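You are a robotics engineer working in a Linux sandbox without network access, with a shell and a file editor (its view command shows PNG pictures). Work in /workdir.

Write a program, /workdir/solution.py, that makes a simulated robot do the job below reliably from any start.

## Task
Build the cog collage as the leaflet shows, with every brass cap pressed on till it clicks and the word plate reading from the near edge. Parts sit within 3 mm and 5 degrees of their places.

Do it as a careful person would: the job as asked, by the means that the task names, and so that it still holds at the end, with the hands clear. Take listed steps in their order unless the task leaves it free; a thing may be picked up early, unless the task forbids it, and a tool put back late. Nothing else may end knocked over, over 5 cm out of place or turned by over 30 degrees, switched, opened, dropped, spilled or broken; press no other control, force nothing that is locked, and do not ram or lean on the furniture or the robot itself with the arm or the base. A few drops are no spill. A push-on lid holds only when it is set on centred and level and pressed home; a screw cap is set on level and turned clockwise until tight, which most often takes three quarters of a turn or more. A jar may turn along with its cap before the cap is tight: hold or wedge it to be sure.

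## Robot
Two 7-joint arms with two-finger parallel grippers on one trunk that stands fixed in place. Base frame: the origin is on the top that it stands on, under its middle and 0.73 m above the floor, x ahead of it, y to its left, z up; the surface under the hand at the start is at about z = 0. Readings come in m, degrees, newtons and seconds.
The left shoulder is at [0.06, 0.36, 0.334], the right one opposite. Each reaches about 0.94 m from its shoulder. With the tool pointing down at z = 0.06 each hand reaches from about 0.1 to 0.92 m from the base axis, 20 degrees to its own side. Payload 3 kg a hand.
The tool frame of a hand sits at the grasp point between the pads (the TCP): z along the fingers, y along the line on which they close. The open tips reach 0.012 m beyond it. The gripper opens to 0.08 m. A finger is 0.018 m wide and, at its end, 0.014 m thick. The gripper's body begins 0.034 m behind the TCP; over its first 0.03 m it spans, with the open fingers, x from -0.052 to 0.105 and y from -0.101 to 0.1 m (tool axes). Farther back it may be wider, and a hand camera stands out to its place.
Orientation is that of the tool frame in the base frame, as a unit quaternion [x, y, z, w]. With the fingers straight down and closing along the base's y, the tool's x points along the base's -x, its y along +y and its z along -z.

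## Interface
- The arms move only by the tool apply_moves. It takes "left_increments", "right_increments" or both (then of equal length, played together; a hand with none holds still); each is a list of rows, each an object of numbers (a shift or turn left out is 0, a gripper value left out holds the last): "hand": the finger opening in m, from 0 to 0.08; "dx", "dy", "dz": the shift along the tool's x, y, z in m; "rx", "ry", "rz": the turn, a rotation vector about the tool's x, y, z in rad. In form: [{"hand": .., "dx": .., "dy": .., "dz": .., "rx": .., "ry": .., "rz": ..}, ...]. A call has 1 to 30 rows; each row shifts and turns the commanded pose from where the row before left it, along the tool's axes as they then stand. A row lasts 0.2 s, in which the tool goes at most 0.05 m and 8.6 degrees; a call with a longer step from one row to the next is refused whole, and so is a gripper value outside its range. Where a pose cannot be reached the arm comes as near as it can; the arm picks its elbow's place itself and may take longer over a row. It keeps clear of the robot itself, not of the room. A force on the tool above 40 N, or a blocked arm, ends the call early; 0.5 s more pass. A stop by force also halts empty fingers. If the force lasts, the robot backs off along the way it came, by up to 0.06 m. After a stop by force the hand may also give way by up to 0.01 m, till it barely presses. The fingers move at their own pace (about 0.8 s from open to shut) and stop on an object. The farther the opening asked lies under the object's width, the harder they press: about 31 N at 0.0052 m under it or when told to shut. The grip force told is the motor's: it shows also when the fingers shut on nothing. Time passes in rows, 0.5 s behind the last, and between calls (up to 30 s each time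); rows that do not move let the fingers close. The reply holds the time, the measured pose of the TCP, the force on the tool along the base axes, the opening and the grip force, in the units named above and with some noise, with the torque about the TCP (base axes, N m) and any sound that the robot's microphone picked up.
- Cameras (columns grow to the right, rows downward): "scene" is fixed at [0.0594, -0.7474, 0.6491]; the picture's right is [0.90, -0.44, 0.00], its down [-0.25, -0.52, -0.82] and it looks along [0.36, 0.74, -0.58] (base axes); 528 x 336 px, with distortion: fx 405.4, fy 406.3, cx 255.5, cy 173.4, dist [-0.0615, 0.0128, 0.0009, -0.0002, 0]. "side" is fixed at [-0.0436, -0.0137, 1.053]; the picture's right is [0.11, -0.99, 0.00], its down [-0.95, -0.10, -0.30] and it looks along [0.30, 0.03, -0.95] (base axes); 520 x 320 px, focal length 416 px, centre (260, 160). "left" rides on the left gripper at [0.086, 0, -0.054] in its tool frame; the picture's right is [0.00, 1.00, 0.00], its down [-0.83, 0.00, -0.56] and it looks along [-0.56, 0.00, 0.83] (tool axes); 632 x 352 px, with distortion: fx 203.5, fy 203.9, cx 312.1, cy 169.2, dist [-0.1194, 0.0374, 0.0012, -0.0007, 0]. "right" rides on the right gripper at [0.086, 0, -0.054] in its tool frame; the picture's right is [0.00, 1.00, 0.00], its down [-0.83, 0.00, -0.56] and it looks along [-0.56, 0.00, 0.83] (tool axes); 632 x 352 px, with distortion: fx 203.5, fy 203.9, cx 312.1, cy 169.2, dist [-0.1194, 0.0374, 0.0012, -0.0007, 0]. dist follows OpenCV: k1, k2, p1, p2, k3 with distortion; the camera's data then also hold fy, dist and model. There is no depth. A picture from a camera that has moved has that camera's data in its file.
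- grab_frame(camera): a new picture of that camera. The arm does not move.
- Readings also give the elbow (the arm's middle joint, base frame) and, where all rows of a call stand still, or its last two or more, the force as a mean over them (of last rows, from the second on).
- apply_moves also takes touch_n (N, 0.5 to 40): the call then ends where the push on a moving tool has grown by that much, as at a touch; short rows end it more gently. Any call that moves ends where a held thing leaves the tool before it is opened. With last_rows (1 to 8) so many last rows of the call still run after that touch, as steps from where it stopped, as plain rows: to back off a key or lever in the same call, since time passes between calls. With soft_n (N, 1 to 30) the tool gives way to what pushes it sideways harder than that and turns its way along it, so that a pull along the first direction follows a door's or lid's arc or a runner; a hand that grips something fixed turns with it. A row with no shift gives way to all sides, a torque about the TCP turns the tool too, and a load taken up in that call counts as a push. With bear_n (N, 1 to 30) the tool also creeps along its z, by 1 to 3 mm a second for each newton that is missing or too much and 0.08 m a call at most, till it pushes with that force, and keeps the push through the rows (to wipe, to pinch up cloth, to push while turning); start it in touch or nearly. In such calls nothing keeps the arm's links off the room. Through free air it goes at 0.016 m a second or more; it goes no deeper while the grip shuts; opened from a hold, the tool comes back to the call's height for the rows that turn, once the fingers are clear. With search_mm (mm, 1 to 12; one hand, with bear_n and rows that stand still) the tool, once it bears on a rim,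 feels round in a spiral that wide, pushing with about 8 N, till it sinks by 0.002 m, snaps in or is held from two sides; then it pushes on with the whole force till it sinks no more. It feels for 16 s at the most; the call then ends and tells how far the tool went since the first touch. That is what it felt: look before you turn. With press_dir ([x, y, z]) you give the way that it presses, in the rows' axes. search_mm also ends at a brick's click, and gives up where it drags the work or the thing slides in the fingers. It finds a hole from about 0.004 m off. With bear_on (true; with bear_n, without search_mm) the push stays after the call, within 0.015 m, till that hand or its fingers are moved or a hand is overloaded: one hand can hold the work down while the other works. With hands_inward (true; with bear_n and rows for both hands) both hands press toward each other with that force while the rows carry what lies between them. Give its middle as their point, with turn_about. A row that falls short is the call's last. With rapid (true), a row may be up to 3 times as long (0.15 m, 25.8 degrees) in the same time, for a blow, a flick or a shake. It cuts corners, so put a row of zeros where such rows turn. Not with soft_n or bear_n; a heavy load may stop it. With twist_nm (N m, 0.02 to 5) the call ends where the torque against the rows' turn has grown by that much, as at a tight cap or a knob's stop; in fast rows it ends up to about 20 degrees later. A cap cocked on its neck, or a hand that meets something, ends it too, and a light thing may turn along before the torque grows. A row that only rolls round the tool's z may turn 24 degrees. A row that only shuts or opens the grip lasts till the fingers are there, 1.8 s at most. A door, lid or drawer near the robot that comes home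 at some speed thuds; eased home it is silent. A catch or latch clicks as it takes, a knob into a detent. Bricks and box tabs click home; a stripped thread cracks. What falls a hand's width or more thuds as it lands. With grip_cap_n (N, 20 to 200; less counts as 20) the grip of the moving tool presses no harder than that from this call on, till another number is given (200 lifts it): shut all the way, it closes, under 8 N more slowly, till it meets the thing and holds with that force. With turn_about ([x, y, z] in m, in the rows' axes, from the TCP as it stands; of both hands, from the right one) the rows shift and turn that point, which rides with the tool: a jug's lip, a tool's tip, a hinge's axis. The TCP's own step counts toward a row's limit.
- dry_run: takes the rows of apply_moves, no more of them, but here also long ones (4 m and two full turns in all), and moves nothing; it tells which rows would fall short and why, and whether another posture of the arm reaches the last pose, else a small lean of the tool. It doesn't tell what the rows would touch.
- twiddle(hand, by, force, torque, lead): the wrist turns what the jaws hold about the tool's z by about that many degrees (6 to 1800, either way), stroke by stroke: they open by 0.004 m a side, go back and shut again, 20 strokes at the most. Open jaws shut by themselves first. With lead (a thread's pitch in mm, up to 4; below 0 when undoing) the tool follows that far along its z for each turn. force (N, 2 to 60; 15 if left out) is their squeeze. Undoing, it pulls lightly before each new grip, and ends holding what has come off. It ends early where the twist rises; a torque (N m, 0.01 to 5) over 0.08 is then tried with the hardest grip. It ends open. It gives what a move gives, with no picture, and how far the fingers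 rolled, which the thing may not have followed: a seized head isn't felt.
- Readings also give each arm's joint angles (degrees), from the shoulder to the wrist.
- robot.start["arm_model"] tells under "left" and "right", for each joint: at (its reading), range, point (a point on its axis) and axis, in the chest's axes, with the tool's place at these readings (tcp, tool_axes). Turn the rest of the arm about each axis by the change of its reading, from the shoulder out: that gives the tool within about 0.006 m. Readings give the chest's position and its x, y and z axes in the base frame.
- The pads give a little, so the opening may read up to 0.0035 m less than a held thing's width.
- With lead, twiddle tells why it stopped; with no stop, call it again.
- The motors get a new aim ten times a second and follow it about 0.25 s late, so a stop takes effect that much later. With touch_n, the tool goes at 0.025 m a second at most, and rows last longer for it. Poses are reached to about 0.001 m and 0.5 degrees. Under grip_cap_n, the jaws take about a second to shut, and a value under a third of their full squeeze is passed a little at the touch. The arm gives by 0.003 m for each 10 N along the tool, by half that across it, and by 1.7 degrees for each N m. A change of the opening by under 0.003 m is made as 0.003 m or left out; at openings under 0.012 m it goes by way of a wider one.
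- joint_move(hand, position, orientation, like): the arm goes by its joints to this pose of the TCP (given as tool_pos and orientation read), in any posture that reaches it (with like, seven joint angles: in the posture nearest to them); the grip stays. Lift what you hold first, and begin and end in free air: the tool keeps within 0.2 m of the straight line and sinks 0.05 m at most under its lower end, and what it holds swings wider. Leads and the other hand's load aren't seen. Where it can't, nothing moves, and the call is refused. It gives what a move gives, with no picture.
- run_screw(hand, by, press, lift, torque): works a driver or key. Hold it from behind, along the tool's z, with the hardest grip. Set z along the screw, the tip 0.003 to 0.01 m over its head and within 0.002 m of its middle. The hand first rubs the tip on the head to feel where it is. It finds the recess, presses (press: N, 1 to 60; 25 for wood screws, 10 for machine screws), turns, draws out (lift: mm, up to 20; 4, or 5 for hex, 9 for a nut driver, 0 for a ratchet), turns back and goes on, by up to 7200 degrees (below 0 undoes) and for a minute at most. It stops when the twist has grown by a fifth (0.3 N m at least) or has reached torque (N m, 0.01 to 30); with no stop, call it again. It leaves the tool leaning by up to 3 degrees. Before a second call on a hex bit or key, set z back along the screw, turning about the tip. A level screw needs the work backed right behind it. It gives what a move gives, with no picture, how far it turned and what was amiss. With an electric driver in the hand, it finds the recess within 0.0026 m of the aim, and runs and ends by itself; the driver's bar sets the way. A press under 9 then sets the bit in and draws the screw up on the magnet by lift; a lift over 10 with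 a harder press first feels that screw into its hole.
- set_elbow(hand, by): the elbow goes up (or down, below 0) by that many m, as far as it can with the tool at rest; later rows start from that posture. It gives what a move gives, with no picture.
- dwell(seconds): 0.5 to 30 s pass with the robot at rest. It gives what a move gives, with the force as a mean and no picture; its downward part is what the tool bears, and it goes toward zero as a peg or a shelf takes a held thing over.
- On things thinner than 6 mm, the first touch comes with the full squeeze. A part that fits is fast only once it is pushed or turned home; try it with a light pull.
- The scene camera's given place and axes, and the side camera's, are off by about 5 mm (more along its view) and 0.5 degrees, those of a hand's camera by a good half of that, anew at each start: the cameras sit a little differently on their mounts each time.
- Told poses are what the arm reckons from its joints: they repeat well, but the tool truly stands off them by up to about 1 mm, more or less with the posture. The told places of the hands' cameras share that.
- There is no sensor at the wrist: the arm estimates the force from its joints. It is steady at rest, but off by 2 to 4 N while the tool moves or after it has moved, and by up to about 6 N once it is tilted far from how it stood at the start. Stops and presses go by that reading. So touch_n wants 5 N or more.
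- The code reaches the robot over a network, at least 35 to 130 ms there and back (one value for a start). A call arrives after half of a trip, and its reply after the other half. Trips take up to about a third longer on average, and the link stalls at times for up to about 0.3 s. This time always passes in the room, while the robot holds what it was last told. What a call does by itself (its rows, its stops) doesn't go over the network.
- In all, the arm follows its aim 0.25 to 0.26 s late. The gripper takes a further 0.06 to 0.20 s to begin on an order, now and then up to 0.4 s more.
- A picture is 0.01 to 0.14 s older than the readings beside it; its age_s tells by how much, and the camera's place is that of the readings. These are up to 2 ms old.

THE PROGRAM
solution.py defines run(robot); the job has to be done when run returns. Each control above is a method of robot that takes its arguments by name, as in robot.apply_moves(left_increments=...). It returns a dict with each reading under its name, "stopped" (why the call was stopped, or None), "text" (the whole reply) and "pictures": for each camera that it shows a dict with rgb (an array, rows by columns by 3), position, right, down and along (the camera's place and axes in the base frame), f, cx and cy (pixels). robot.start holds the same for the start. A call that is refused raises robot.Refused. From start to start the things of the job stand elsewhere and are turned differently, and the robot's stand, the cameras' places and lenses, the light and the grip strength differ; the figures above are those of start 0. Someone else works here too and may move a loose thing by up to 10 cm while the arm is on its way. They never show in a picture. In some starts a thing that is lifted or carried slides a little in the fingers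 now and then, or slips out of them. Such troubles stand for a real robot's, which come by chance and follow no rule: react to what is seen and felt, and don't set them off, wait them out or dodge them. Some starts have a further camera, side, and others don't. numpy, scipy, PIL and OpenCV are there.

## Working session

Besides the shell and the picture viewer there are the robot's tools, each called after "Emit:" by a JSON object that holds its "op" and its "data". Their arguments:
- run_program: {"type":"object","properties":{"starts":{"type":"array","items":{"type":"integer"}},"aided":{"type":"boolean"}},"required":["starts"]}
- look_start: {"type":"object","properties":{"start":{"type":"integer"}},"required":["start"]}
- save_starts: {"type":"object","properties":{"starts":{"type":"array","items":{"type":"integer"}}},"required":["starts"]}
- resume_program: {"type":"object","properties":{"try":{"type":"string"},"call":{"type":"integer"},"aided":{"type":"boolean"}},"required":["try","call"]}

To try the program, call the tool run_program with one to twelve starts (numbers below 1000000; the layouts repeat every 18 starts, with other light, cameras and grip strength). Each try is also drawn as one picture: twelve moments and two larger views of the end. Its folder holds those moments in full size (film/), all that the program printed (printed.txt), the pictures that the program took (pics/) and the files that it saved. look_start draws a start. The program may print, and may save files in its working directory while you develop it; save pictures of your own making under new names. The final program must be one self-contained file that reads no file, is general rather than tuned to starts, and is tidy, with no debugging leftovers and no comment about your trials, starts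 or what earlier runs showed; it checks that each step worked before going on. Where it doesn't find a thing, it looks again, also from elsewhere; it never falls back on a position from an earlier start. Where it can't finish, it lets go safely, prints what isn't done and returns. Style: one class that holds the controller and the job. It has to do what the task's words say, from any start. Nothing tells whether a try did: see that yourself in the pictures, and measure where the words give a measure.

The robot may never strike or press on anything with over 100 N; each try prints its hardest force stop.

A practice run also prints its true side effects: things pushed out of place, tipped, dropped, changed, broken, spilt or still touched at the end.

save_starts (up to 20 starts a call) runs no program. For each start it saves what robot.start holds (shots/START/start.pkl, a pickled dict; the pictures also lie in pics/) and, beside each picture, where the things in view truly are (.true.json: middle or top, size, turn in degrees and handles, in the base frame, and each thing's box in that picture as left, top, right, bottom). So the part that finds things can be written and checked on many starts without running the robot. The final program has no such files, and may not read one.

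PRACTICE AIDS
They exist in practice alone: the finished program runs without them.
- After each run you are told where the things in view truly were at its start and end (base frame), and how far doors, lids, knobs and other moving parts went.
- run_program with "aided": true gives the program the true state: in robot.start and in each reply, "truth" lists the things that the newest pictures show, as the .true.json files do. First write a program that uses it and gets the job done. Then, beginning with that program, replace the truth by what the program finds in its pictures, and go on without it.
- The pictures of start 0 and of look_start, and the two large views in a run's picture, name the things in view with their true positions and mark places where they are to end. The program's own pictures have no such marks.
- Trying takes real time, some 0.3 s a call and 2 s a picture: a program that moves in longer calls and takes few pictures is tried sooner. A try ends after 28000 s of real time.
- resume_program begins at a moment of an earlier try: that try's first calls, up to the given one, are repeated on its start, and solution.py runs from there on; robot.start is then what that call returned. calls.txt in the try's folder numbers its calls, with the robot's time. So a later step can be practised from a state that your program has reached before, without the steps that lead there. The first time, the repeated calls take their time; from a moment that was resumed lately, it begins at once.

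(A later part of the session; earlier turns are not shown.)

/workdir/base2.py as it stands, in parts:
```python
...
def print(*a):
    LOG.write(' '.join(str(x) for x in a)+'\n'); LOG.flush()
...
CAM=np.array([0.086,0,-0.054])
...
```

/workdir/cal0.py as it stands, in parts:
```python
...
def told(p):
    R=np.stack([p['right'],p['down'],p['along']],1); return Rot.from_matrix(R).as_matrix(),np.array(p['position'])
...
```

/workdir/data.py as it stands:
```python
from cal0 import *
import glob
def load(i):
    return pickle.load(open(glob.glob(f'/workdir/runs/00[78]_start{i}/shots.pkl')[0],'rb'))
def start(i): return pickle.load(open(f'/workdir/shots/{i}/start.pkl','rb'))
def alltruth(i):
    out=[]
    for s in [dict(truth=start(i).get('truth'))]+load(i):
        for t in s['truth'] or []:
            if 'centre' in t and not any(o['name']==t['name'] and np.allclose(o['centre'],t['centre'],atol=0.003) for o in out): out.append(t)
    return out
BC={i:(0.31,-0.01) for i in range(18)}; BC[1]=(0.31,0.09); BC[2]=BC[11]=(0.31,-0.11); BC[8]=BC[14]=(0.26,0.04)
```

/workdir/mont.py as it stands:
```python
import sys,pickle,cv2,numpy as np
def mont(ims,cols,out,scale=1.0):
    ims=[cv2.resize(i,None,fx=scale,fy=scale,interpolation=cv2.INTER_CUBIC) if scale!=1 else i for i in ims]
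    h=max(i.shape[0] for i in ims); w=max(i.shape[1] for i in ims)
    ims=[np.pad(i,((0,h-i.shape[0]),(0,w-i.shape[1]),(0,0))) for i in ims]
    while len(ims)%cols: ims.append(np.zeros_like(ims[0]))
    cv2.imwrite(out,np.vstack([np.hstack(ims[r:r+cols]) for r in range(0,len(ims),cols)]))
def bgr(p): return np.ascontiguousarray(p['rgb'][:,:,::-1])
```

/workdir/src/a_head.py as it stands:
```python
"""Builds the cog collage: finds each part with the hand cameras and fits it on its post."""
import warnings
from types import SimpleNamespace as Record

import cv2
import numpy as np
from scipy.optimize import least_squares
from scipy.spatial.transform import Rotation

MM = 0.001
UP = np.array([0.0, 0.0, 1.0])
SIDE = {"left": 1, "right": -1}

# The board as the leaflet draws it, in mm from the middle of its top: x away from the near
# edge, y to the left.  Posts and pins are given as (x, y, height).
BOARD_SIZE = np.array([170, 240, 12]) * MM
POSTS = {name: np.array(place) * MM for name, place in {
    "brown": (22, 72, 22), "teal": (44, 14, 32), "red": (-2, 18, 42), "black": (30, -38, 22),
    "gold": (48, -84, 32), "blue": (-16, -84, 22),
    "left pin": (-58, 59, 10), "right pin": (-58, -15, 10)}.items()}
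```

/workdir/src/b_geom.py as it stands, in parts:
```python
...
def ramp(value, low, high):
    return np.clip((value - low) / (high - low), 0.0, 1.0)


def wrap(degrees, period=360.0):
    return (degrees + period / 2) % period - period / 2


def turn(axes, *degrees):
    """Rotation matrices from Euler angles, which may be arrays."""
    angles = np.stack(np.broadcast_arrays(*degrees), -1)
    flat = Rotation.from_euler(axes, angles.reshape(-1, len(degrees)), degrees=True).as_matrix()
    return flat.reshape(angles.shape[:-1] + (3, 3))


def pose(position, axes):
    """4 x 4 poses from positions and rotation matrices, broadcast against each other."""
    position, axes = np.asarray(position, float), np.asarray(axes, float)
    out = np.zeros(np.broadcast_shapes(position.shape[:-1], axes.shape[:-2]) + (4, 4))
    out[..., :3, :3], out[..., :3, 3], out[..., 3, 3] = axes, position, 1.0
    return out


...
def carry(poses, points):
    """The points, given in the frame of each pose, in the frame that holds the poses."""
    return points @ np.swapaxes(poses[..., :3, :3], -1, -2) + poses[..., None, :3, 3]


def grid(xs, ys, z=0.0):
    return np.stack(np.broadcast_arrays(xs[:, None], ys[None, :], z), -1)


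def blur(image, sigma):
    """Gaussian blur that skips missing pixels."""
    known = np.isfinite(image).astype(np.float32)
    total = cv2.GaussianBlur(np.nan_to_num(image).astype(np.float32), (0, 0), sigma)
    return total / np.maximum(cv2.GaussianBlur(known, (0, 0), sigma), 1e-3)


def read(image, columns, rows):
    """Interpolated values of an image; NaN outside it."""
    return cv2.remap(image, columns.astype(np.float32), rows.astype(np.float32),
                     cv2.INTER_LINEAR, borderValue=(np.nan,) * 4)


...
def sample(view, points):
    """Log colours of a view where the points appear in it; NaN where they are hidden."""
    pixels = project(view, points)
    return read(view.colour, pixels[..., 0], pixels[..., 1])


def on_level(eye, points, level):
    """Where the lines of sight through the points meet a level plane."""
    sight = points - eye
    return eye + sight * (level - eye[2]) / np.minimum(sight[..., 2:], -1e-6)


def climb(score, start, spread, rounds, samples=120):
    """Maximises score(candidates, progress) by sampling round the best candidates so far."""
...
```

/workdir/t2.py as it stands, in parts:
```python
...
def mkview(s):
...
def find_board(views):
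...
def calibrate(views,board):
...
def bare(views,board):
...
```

View /workdir/v/a.png

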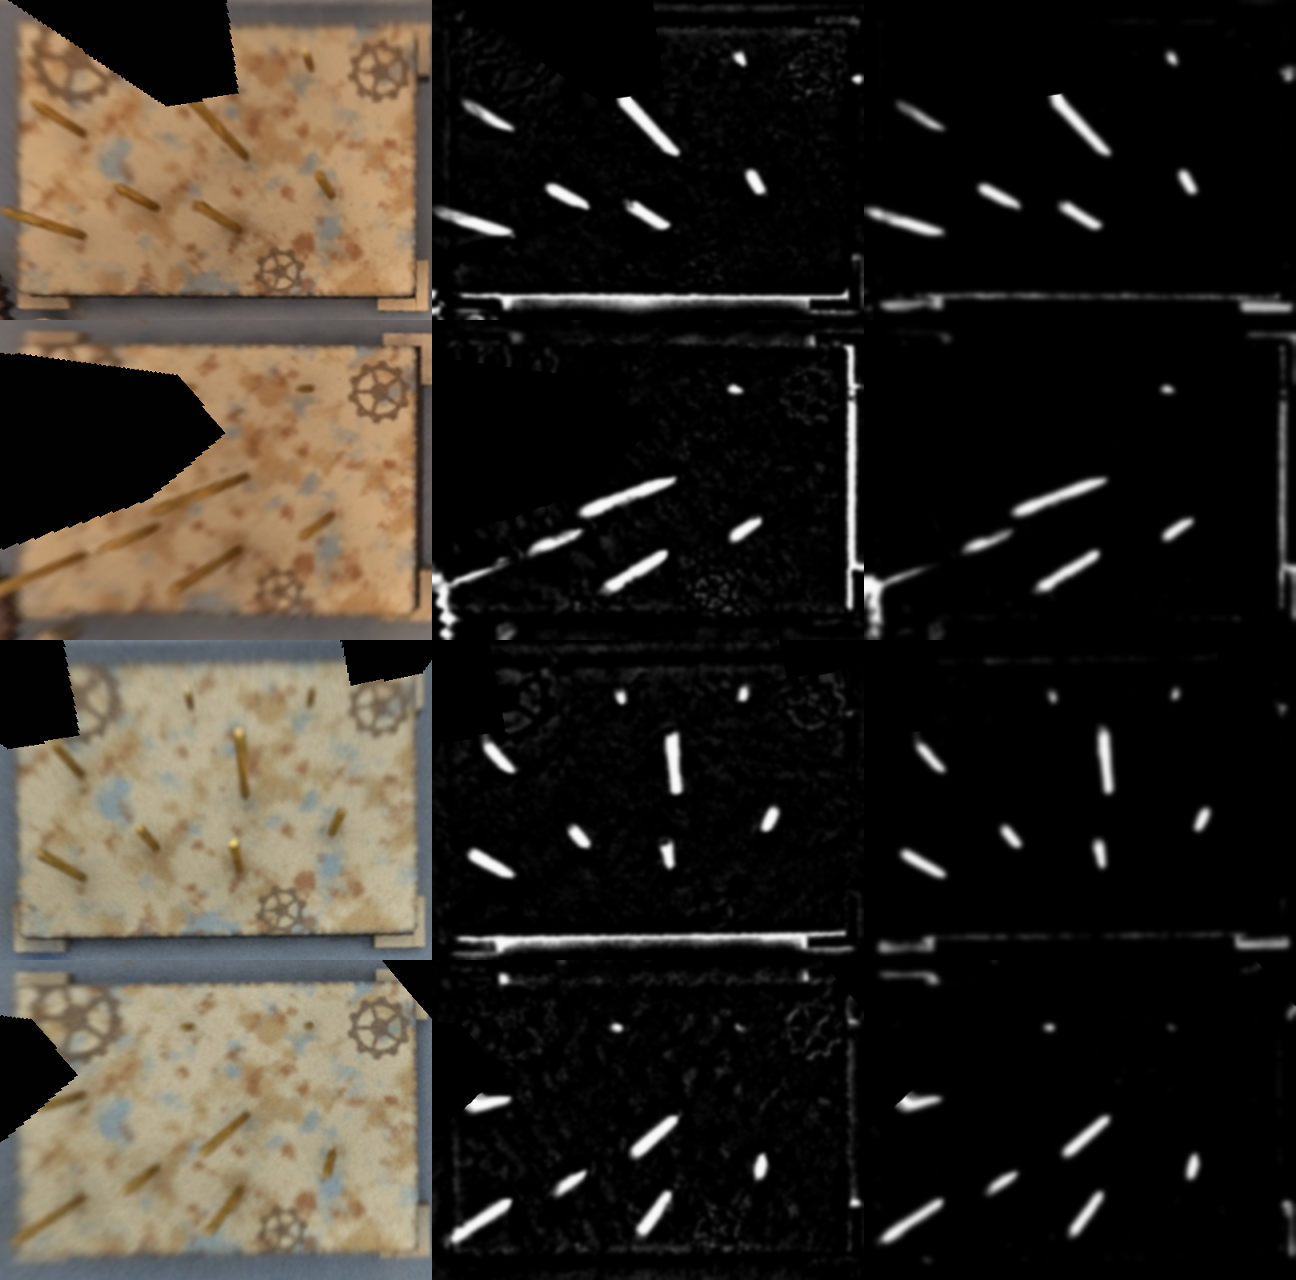

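```bash
cd /workdir; cat > t3.py <<'E'
from t2 import *
shaft=np.array([[x,y,z] for x,y,h in POSTS.values() for z in np.arange(3*MM,h-2*MM,1*MM)])
mv=lambda t:pose(t*[1,1,0],turn('z',t[...,2]))
R=[];EE=[];out={}
for i in range(18):
    V=[mkview(s) for s in data.load(i)]
    b,size=find_board([v for v in V if v.tag=='survey'])
    for h in SIDE:
        W=[v for v in V if v.hand==h and v.tag=='board']+[v for v in V if v.hand==h and v.tag=='survey'][1:]
        board,mount,n,e=calibrate(W,b)
        board=pose(board[:3,3],np.eye(3))
        xs,ys,M,L=bare(W,board); inv=np.linalg.inv(board)
        yel=lambda l:(l[...,0]+l[...,1])/2-l[...,2]
        D=[blur(ramp(yel(l)-yel(M),0.05,0.4),3.5) for l in L]
        def ev(P):
            s=0
            for v,d in zip(W,D):
                q=on_level(carry(inv,v.camera[None,:3,3])[0],P,0)
                s=s+np.nan_to_num(read(d,(q[...,1]-ys[0])/(0.5*MM),(q[...,0]-xs[0])/(0.5*MM)))
            return s.mean(-1)/len(W)
        t=climb(lambda t,_:ev(carry(mv(t),shaft)),[0,0,0],[3*MM,3*MM,0.7],16,300)
        out[i,h]=(mount,board@mv(t))
        R.append([*((board[:2,3]+t[:2])*1000+25)%50-25,t[2],board[2,3]*1000,e,n.min()])
        each=[]
        for x,y,hh in POSTS.values():
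            sh=np.array([[x,y,z] for z in np.arange(3*MM,hh-2*MM,1*MM)])
            each.append(climb(lambda u,_:ev(carry(mv(t),sh)+np.c_[u,0*u[:,0]][:,None]),[0,0],[MM,MM],10))
        EE.append(each)
print(np.mean(R,0),np.std(R,0)); print(np.median(EE,0).T*1000,np.std(EE,0).T.mean(0)*1000)
pickle.dump(out,open('cal.pkl','wb'))
E
timeout 560 python3 t3.py
```

```text
[ 10.03  -9.89  -0.03  23.06   0.16 259.42] [ 0.28  0.37  0.09  0.25  0.02 38.14]
[[-0.05  0.01  0.03  0.12  0.   -0.13 -0.02 -0.05]
 [ 0.15  0.01  0.18 -0.12 -0.21 -0.24 -0.18 -0.02]] [0.17 0.12 0.11 0.1  0.2  0.3  0.22 0.22]
```

```bash
cd /workdir; cat > t4.py <<'E'
from t2 import *
cal=pickle.load(open('cal.pkl','rb'))
ims=[];plates=[]
for st in (7,8):
    S=pickle.load(open(f'runs/005_start{st}/shots.pkl','rb'))
    seen=set()
    for s in S:
        if s['tag']=='board' or s['tag'] in seen or not (s['tag'].endswith('cog') or 'plate' in s['tag']): continue
        seen.add(s['tag'])
        v=mkview(s); m=cal[st,v.hand][0]; v.camera=v.told@pose(m[:3],Rotation.from_rotvec(m[3:]).as_matrix())
        t=[t for t in s['truth'] if t['name']==s['tag']][0]
        if t['tilt']>3: continue
        P=pose(t['centre'],turn('z',t['yaw']))
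        if 'plate' in s['tag']:
            G=grid(np.arange(-0.05,0.05,0.00025),np.arange(0.015,-0.015,-0.00025),0.0045).transpose(1,0,2)
            plates.append(np.clip(np.exp(np.nan_to_num(sample(v,carry(P,G))))*1.3,0,255).astype(np.uint8)[...,::-1]); continue
        G=grid(np.arange(-0.045,0.045,0.0003),np.arange(0.045,-0.045,-0.0003),-0.003).transpose(1,0,2)
        im=np.clip(np.exp(np.nan_to_num(sample(v,carry(P,G))))*1.3,0,255).astype(np.uint8)[...,::-1].copy()
        r=t['size'][0]/2; out=[]
        for rr in (r-0.002,(r-0.008+0.012)/2+0.001):
            a=np.arange(360)*np.pi/180; c=sample(v,carry(P,np.stack([rr*np.cos(a),rr*np.sin(a),0*a-0.003],1))[None])[0]
            f=-c.mean(-1) if 'black' in s['tag'] else np.hypot(c[:,0]-c[:,1],c[:,2]-c[:,1]-0.03)
            F=np.fft.rfft(np.nan_to_num(f-np.nanmean(f))); k=3+np.abs(F[3:40]).argmax(); out+=[k,round(wrap(-np.degrees(np.angle(F[k]))/k,360/k),1)]
        print(st,s['tag'],t['size'],t['yaw'],out)
        for k in (2,4): cv2.circle(im,(150,150),int((r-(k-2)*0.002)/0.0003),(0,255,0),1)
        ims.append(im)
mont(ims,6,'v/a.png'); mont(plates,2,'v/b.png',1.5)
S=pickle.load(open('runs/002_start0/shots.pkl','rb')); print([(s['tag'],s['cam']) for s in S] if isinstance(S[0],dict) else type(S[0]))
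E
python3 t4.py; ls runs/002_start0 runs/002_start0/pics
```

```text
7 brown cog [0.082, 0.082, 0.014] -90.0 [np.int64(24), np.float64(5.2), np.int64(6), np.float64(-0.1)]
7 black cog [0.066, 0.066, 0.014] 169.0 [np.int64(18), np.float64(2.1), np.int64(3), np.float64(-22.4)]
7 blue cog [0.042, 0.042, 0.014] 106.0 [np.int64(12), np.float64(9.5), np.int64(3), np.float64(25.0)]
7 gold cog [0.046, 0.046, 0.014] -98.0 [np.int64(13), np.float64(2.0), np.int64(7), np.float64(-0.7)]
7 red cog [0.056, 0.056, 0.014] 141.0 [np.int64(16), np.float64(7.7), np.int64(6), np.float64(-1.1)]
8 brown cog [0.082, 0.082, 0.014] 161.0 [np.int64(24), np.float64(5.0), np.int64(6), np.float64(-0.2)]
8 blue cog [0.042, 0.042, 0.014] -56.0 [np.int64(11), np.float64(-7.1), np.int64(3), np.float64(21.7)]
8 teal cog [0.056, 0.056, 0.014] -160.0 [np.int64(16), np.float64(7.2), np.int64(4), np.float64(2.6)]
8 gold cog [0.046, 0.046, 0.014] 96.0 [np.int64(14), np.float64(8.4), np.int64(7), np.float64(3.9)]
8 red cog [0.056, 0.056, 0.014] -154.0 [np.int64(16), np.float64(7.8), np.int64(6), np.float64(-1.0)]
[('leaf', 'right'), ('leaf', 'right'), ('leaf', 'right'), ('leaf', 'right'), ('leaf', 'right'), ('leaf', 'right'), ('leaf', 'right'), ('leaf', 'right'), ('leaf', 'right'), ('board', 'right'), ('board', 'right'), ('board', 'right'), ('board', 'right')]
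runs/002_start0:
calls.txt
film
film.png
pics
printed.txt
shots.pkl
solution.py

runs/002_start0/pics:
000_left.json
000_left.png
000_right.json
000_right.png
000_scene.json
000_scene.png
000_side.json
000_side.png
005_right.json
005_right.png
007_right.json
007_right.png
009_right.json
009_right.png
011_right.json
011_right.png
014_right.json
014_right.png
016_right.json
016_right.png
018_right.json
018_right.png
020_right.json
020_right.png
023_right.json
023_right.png
025_right.json
025_right.png
027_right.json
027_right.png
029_right.json
029_right.png
032_right.json
032_right.png
```

View /workdir/v/a.png

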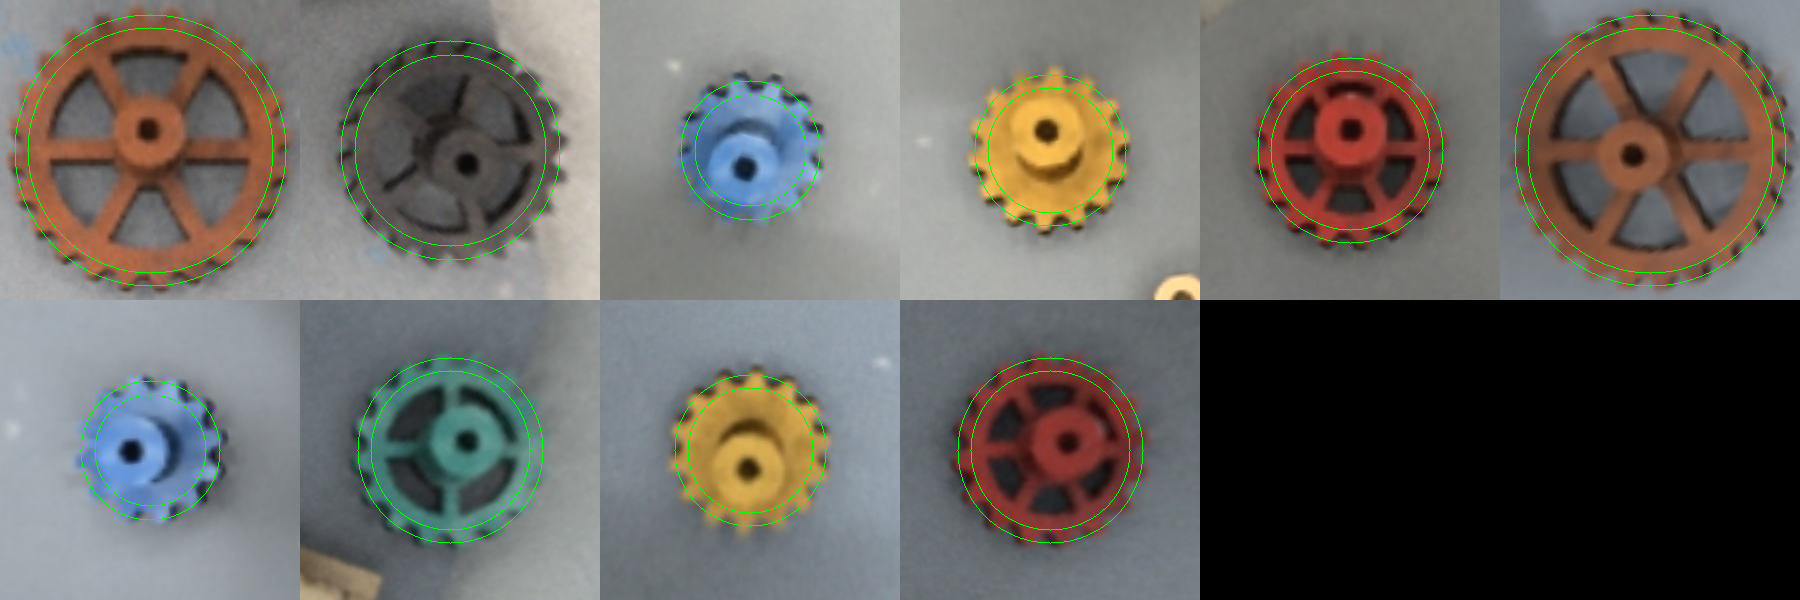

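```bash
cd /workdir; cat > t4.py <<'E'
from t2 import *
S=pickle.load(open('runs/002_start0/shots.pkl','rb'))[:9]
for s in S: print(np.round(s['pic']['position'],3),np.round(s['pic']['along'],2))
print([t for t in data.alltruth(3) if 'leaflet' in t['name']])
cal=pickle.load(open('cal.pkl','rb'))
V=[mkview(s) for s in S]
m=cal[0,'right'][0]
for v in V: v.camera=v.told@pose(m[:3],Rotation.from_rotvec(m[3:]).as_matrix())
def sheet(v,x0,sl,res,a0,a1,y0,y1):
    a=np.arange(a1,a0,-res); ys=np.arange(y1,y0,-res); sl=np.radians(sl)
    G=np.stack(np.broadcast_arrays(x0+a[:,None]*np.cos(sl),ys[None],a[:,None]*np.sin(sl)),-1)
    return sample(v,G)
def score(t):
    L=np.array([sheet(v,t[0],t[1],0.002,0.01,0.3,-0.2,0.18).mean(-1) for v in V]); L=np.array([blur(l,1)-blur(l,6)+0*l for l in L])
    return np.nanmean(np.nanvar(L,0)[np.isfinite(L).sum(0)>2])
best=min(((score((x,s)),x,s) for x in np.arange(0.505,0.535,0.002) for s in np.arange(48,66,1.0)));print(best)
ims=[np.clip(np.exp(np.nan_to_num(sheet(v,best[1],best[2],0.0003,0.01,0.11,-0.18,-0.04)))*1.2,0,255).astype(np.uint8)[...,::-1] for v in V]
mont(ims,3,'v/a.png')
E
python3 t4.py
```

```text
[0.35 0.   0.33] [ 0.75 -0.   -0.66]
[0.42 0.09 0.28] [ 0.75 -0.   -0.66]
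[ 0.42 -0.01  0.28] [ 0.76  0.   -0.65]
[ 0.42 -0.11  0.28] [ 0.76  0.   -0.66]
[ 0.37 -0.11  0.2 ] [ 0.76  0.   -0.65]
[ 0.37 -0.01  0.2 ] [ 0.76 -0.   -0.66]
[0.37 0.09 0.2 ] [ 0.76 -0.   -0.66]
[0.34 0.06 0.13] [ 0.76 -0.   -0.65]
[ 0.34 -0.09  0.13] [ 0.76  0.   -0.66]
[]Traceback (most recent call last):
  File "/workdir/t4.py", line 6, in <module>
    V=[mkview(s) for s in S]
       ~~~~~~^^^
  File "/workdir/t2.py", line 10, in mkview
    told=pose(np.array(r[h+'_tool_pos'])+R@Rc.T@CAM,R)
                       ~^^^^^^^^^^^^^^^
KeyError: 'right_tool_pos'
```

View /workdir/v/a.png

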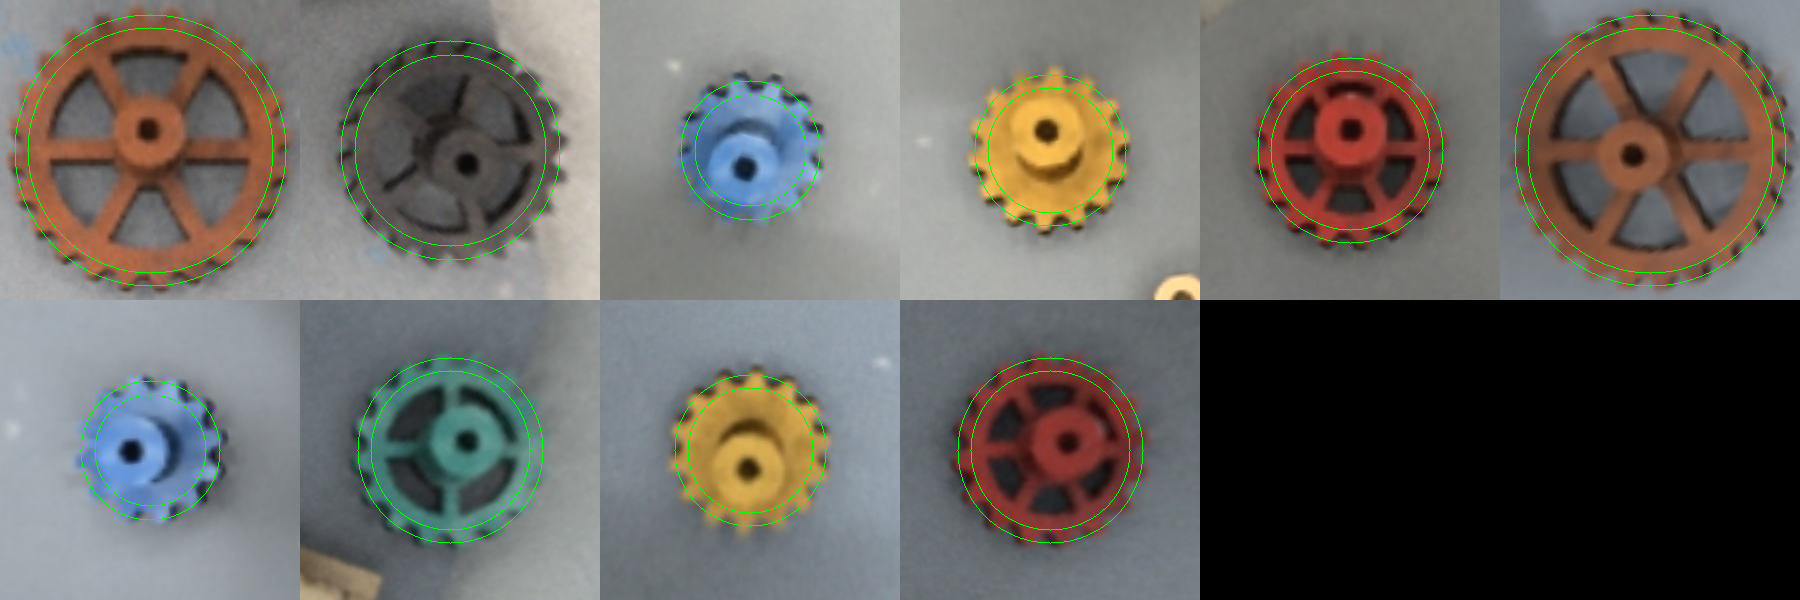

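View /workdir/v/b.png

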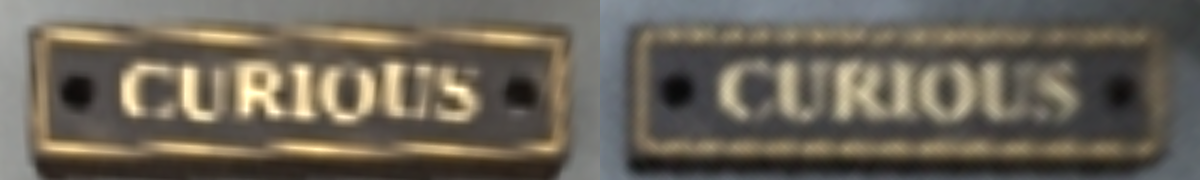

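```bash
cd /workdir; python3 - <<'E'
s=open('t4.py').read()
s=s.replace("V=[mkview(s) for s in S]","""for s in S:
    p=s['pic']; R=np.stack([p['right'],p['down'],p['along']],1); s['read']={'right_tool_pos':p['position']-R@Rc.T@CAM,'right_opening':0.08}
V=[mkview(s) for s in S]""").replace("for s in S: print(np.round(s['pic']['position'],3),np.round(s['pic']['along'],2))\n","").replace("for v in V]\nmont(ims,3","for v in V[3:]]\nmont([ims[k] for k in (0,1,5)],3").replace("0.0003,0.01,0.11,-0.18,-0.04","0.00025,0.005,0.105,-0.17,-0.03")
open('t4.py','w').write(s)
E
python3 t4.py
```

```text
[]
(np.float32(0.00053543), np.float64(0.517), np.float64(60.0))
```

View /workdir/v/a.png

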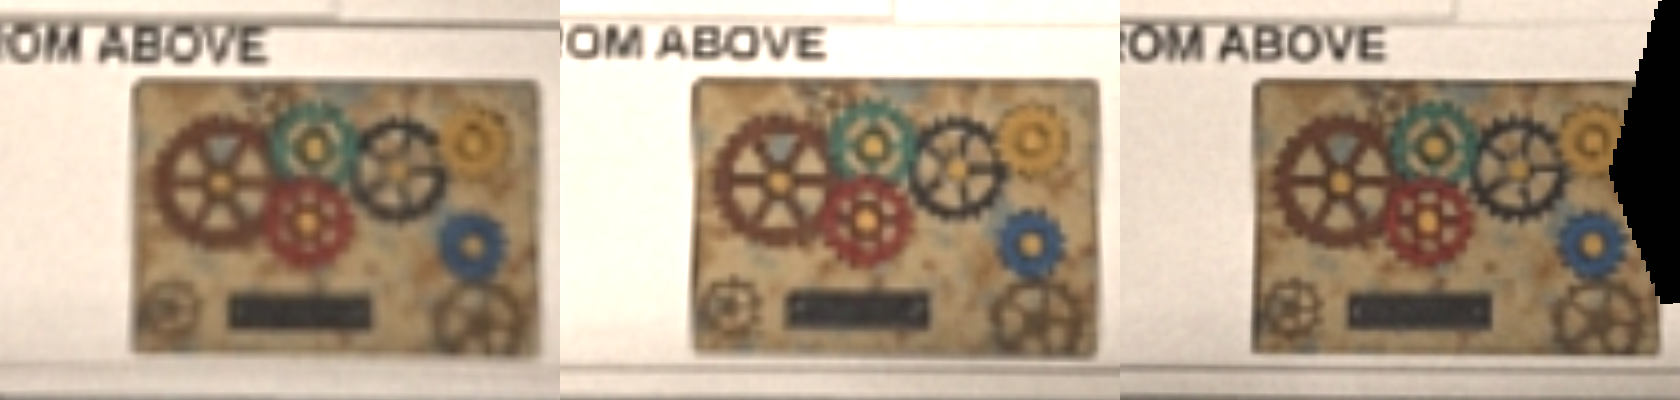

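```bash
cd /workdir; cat > t4.py <<'E'
from t2 import *
cal=pickle.load(open('cal.pkl','rb'))
acc=[]
for st in (7,8):
    for s in pickle.load(open(f'runs/005_start{st}/shots.pkl','rb')):
        if 'plate' not in s['tag']: continue
        v=mkview(s); m=cal[st,v.hand][0]; v.camera=v.told@pose(m[:3],Rotation.from_rotvec(m[3:]).as_matrix())
        t=[t for t in s['truth'] if t['name']==s['tag']][0]
        P=pose(t['centre'],turn('z',t['yaw']))
        xs=np.arange(-0.046,0.04601,0.00025); ys=np.arange(0.012,-0.01201,-0.00025)
        def im(P): 
            c=sample(v,carry(P,grid(xs,ys,0.0045).transpose(1,0,2))); return np.nan_to_num(c[...,0]-np.nanmean(c[...,0]))
        holes=np.array([[-0.037,0,0.0045],[0.037,0,0.0045]])
        best=min((blur(im(P@pose([dx,dy,0],turn('z',a))),6)[48,[36,332]].sum()-blur(im(P@pose([dx,dy,0],turn('z',a))),2)[[9,87],30:-30].mean()*3,dx,dy,a) for dx in np.arange(-3,4)*0.0003 for dy in np.arange(-3,4)*0.0003 for a in (-0.6,-0.3,0,0.3,0.6))
        print(best); acc.append(im(P@pose([best[1],best[2],0],turn('z',best[3]))))
A=np.mean(acc,0); cv2.imwrite('v/a.png',cv2.resize(np.clip(128+A*150,0,255).astype(np.uint8),None,fx=3,fy=3))
W=cv2.resize(A[48-20:48+20,184-124:184+124],(62,10),interpolation=cv2.INTER_AREA)
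th=np.percentile(W,60)
for r in W: print(''.join('#' if x>th else '.' for x in r))
B=(W>th)*1.; print(np.corrcoef(B.ravel(),W.ravel())[0,1],np.corrcoef(B[::-1,::-1].ravel(),W.ravel())[0,1])
E
python3 t4.py
```

```text
(np.float32(-3.456436), np.float64(-0.0003), np.float64(-0.0003), -0.3)
(np.float32(-3.8745432), np.float64(-0.0003), np.float64(-0.0003), -0.3)
(np.float32(-3.3557994), np.float64(-0.0003), np.float64(0.0), -0.3)
(np.float32(-3.3917484), np.float64(-0.0003), np.float64(-0.0003), -0.3)
.....##.....#........#####....................##..............
...######..###...##..#######..###...##..###..###..............
..###......###...##..###.###..###..###...##..###.......##.....
..##.......###...#...###.###..###..##....###.###.......###....
.###.......###...#...#######..###.###....###.###.......#####..
.###.......###.......######...###.###....###.###........####..
.####......###.......######...###..##....###.###..........###.
..###......####..#...###.###..###..###...##...##...........#..
...###..##..######...###..###.###...#######...#####....##.#...
.............####....##..............####.....................
0.8243322669439029 0.04073425656914275
```

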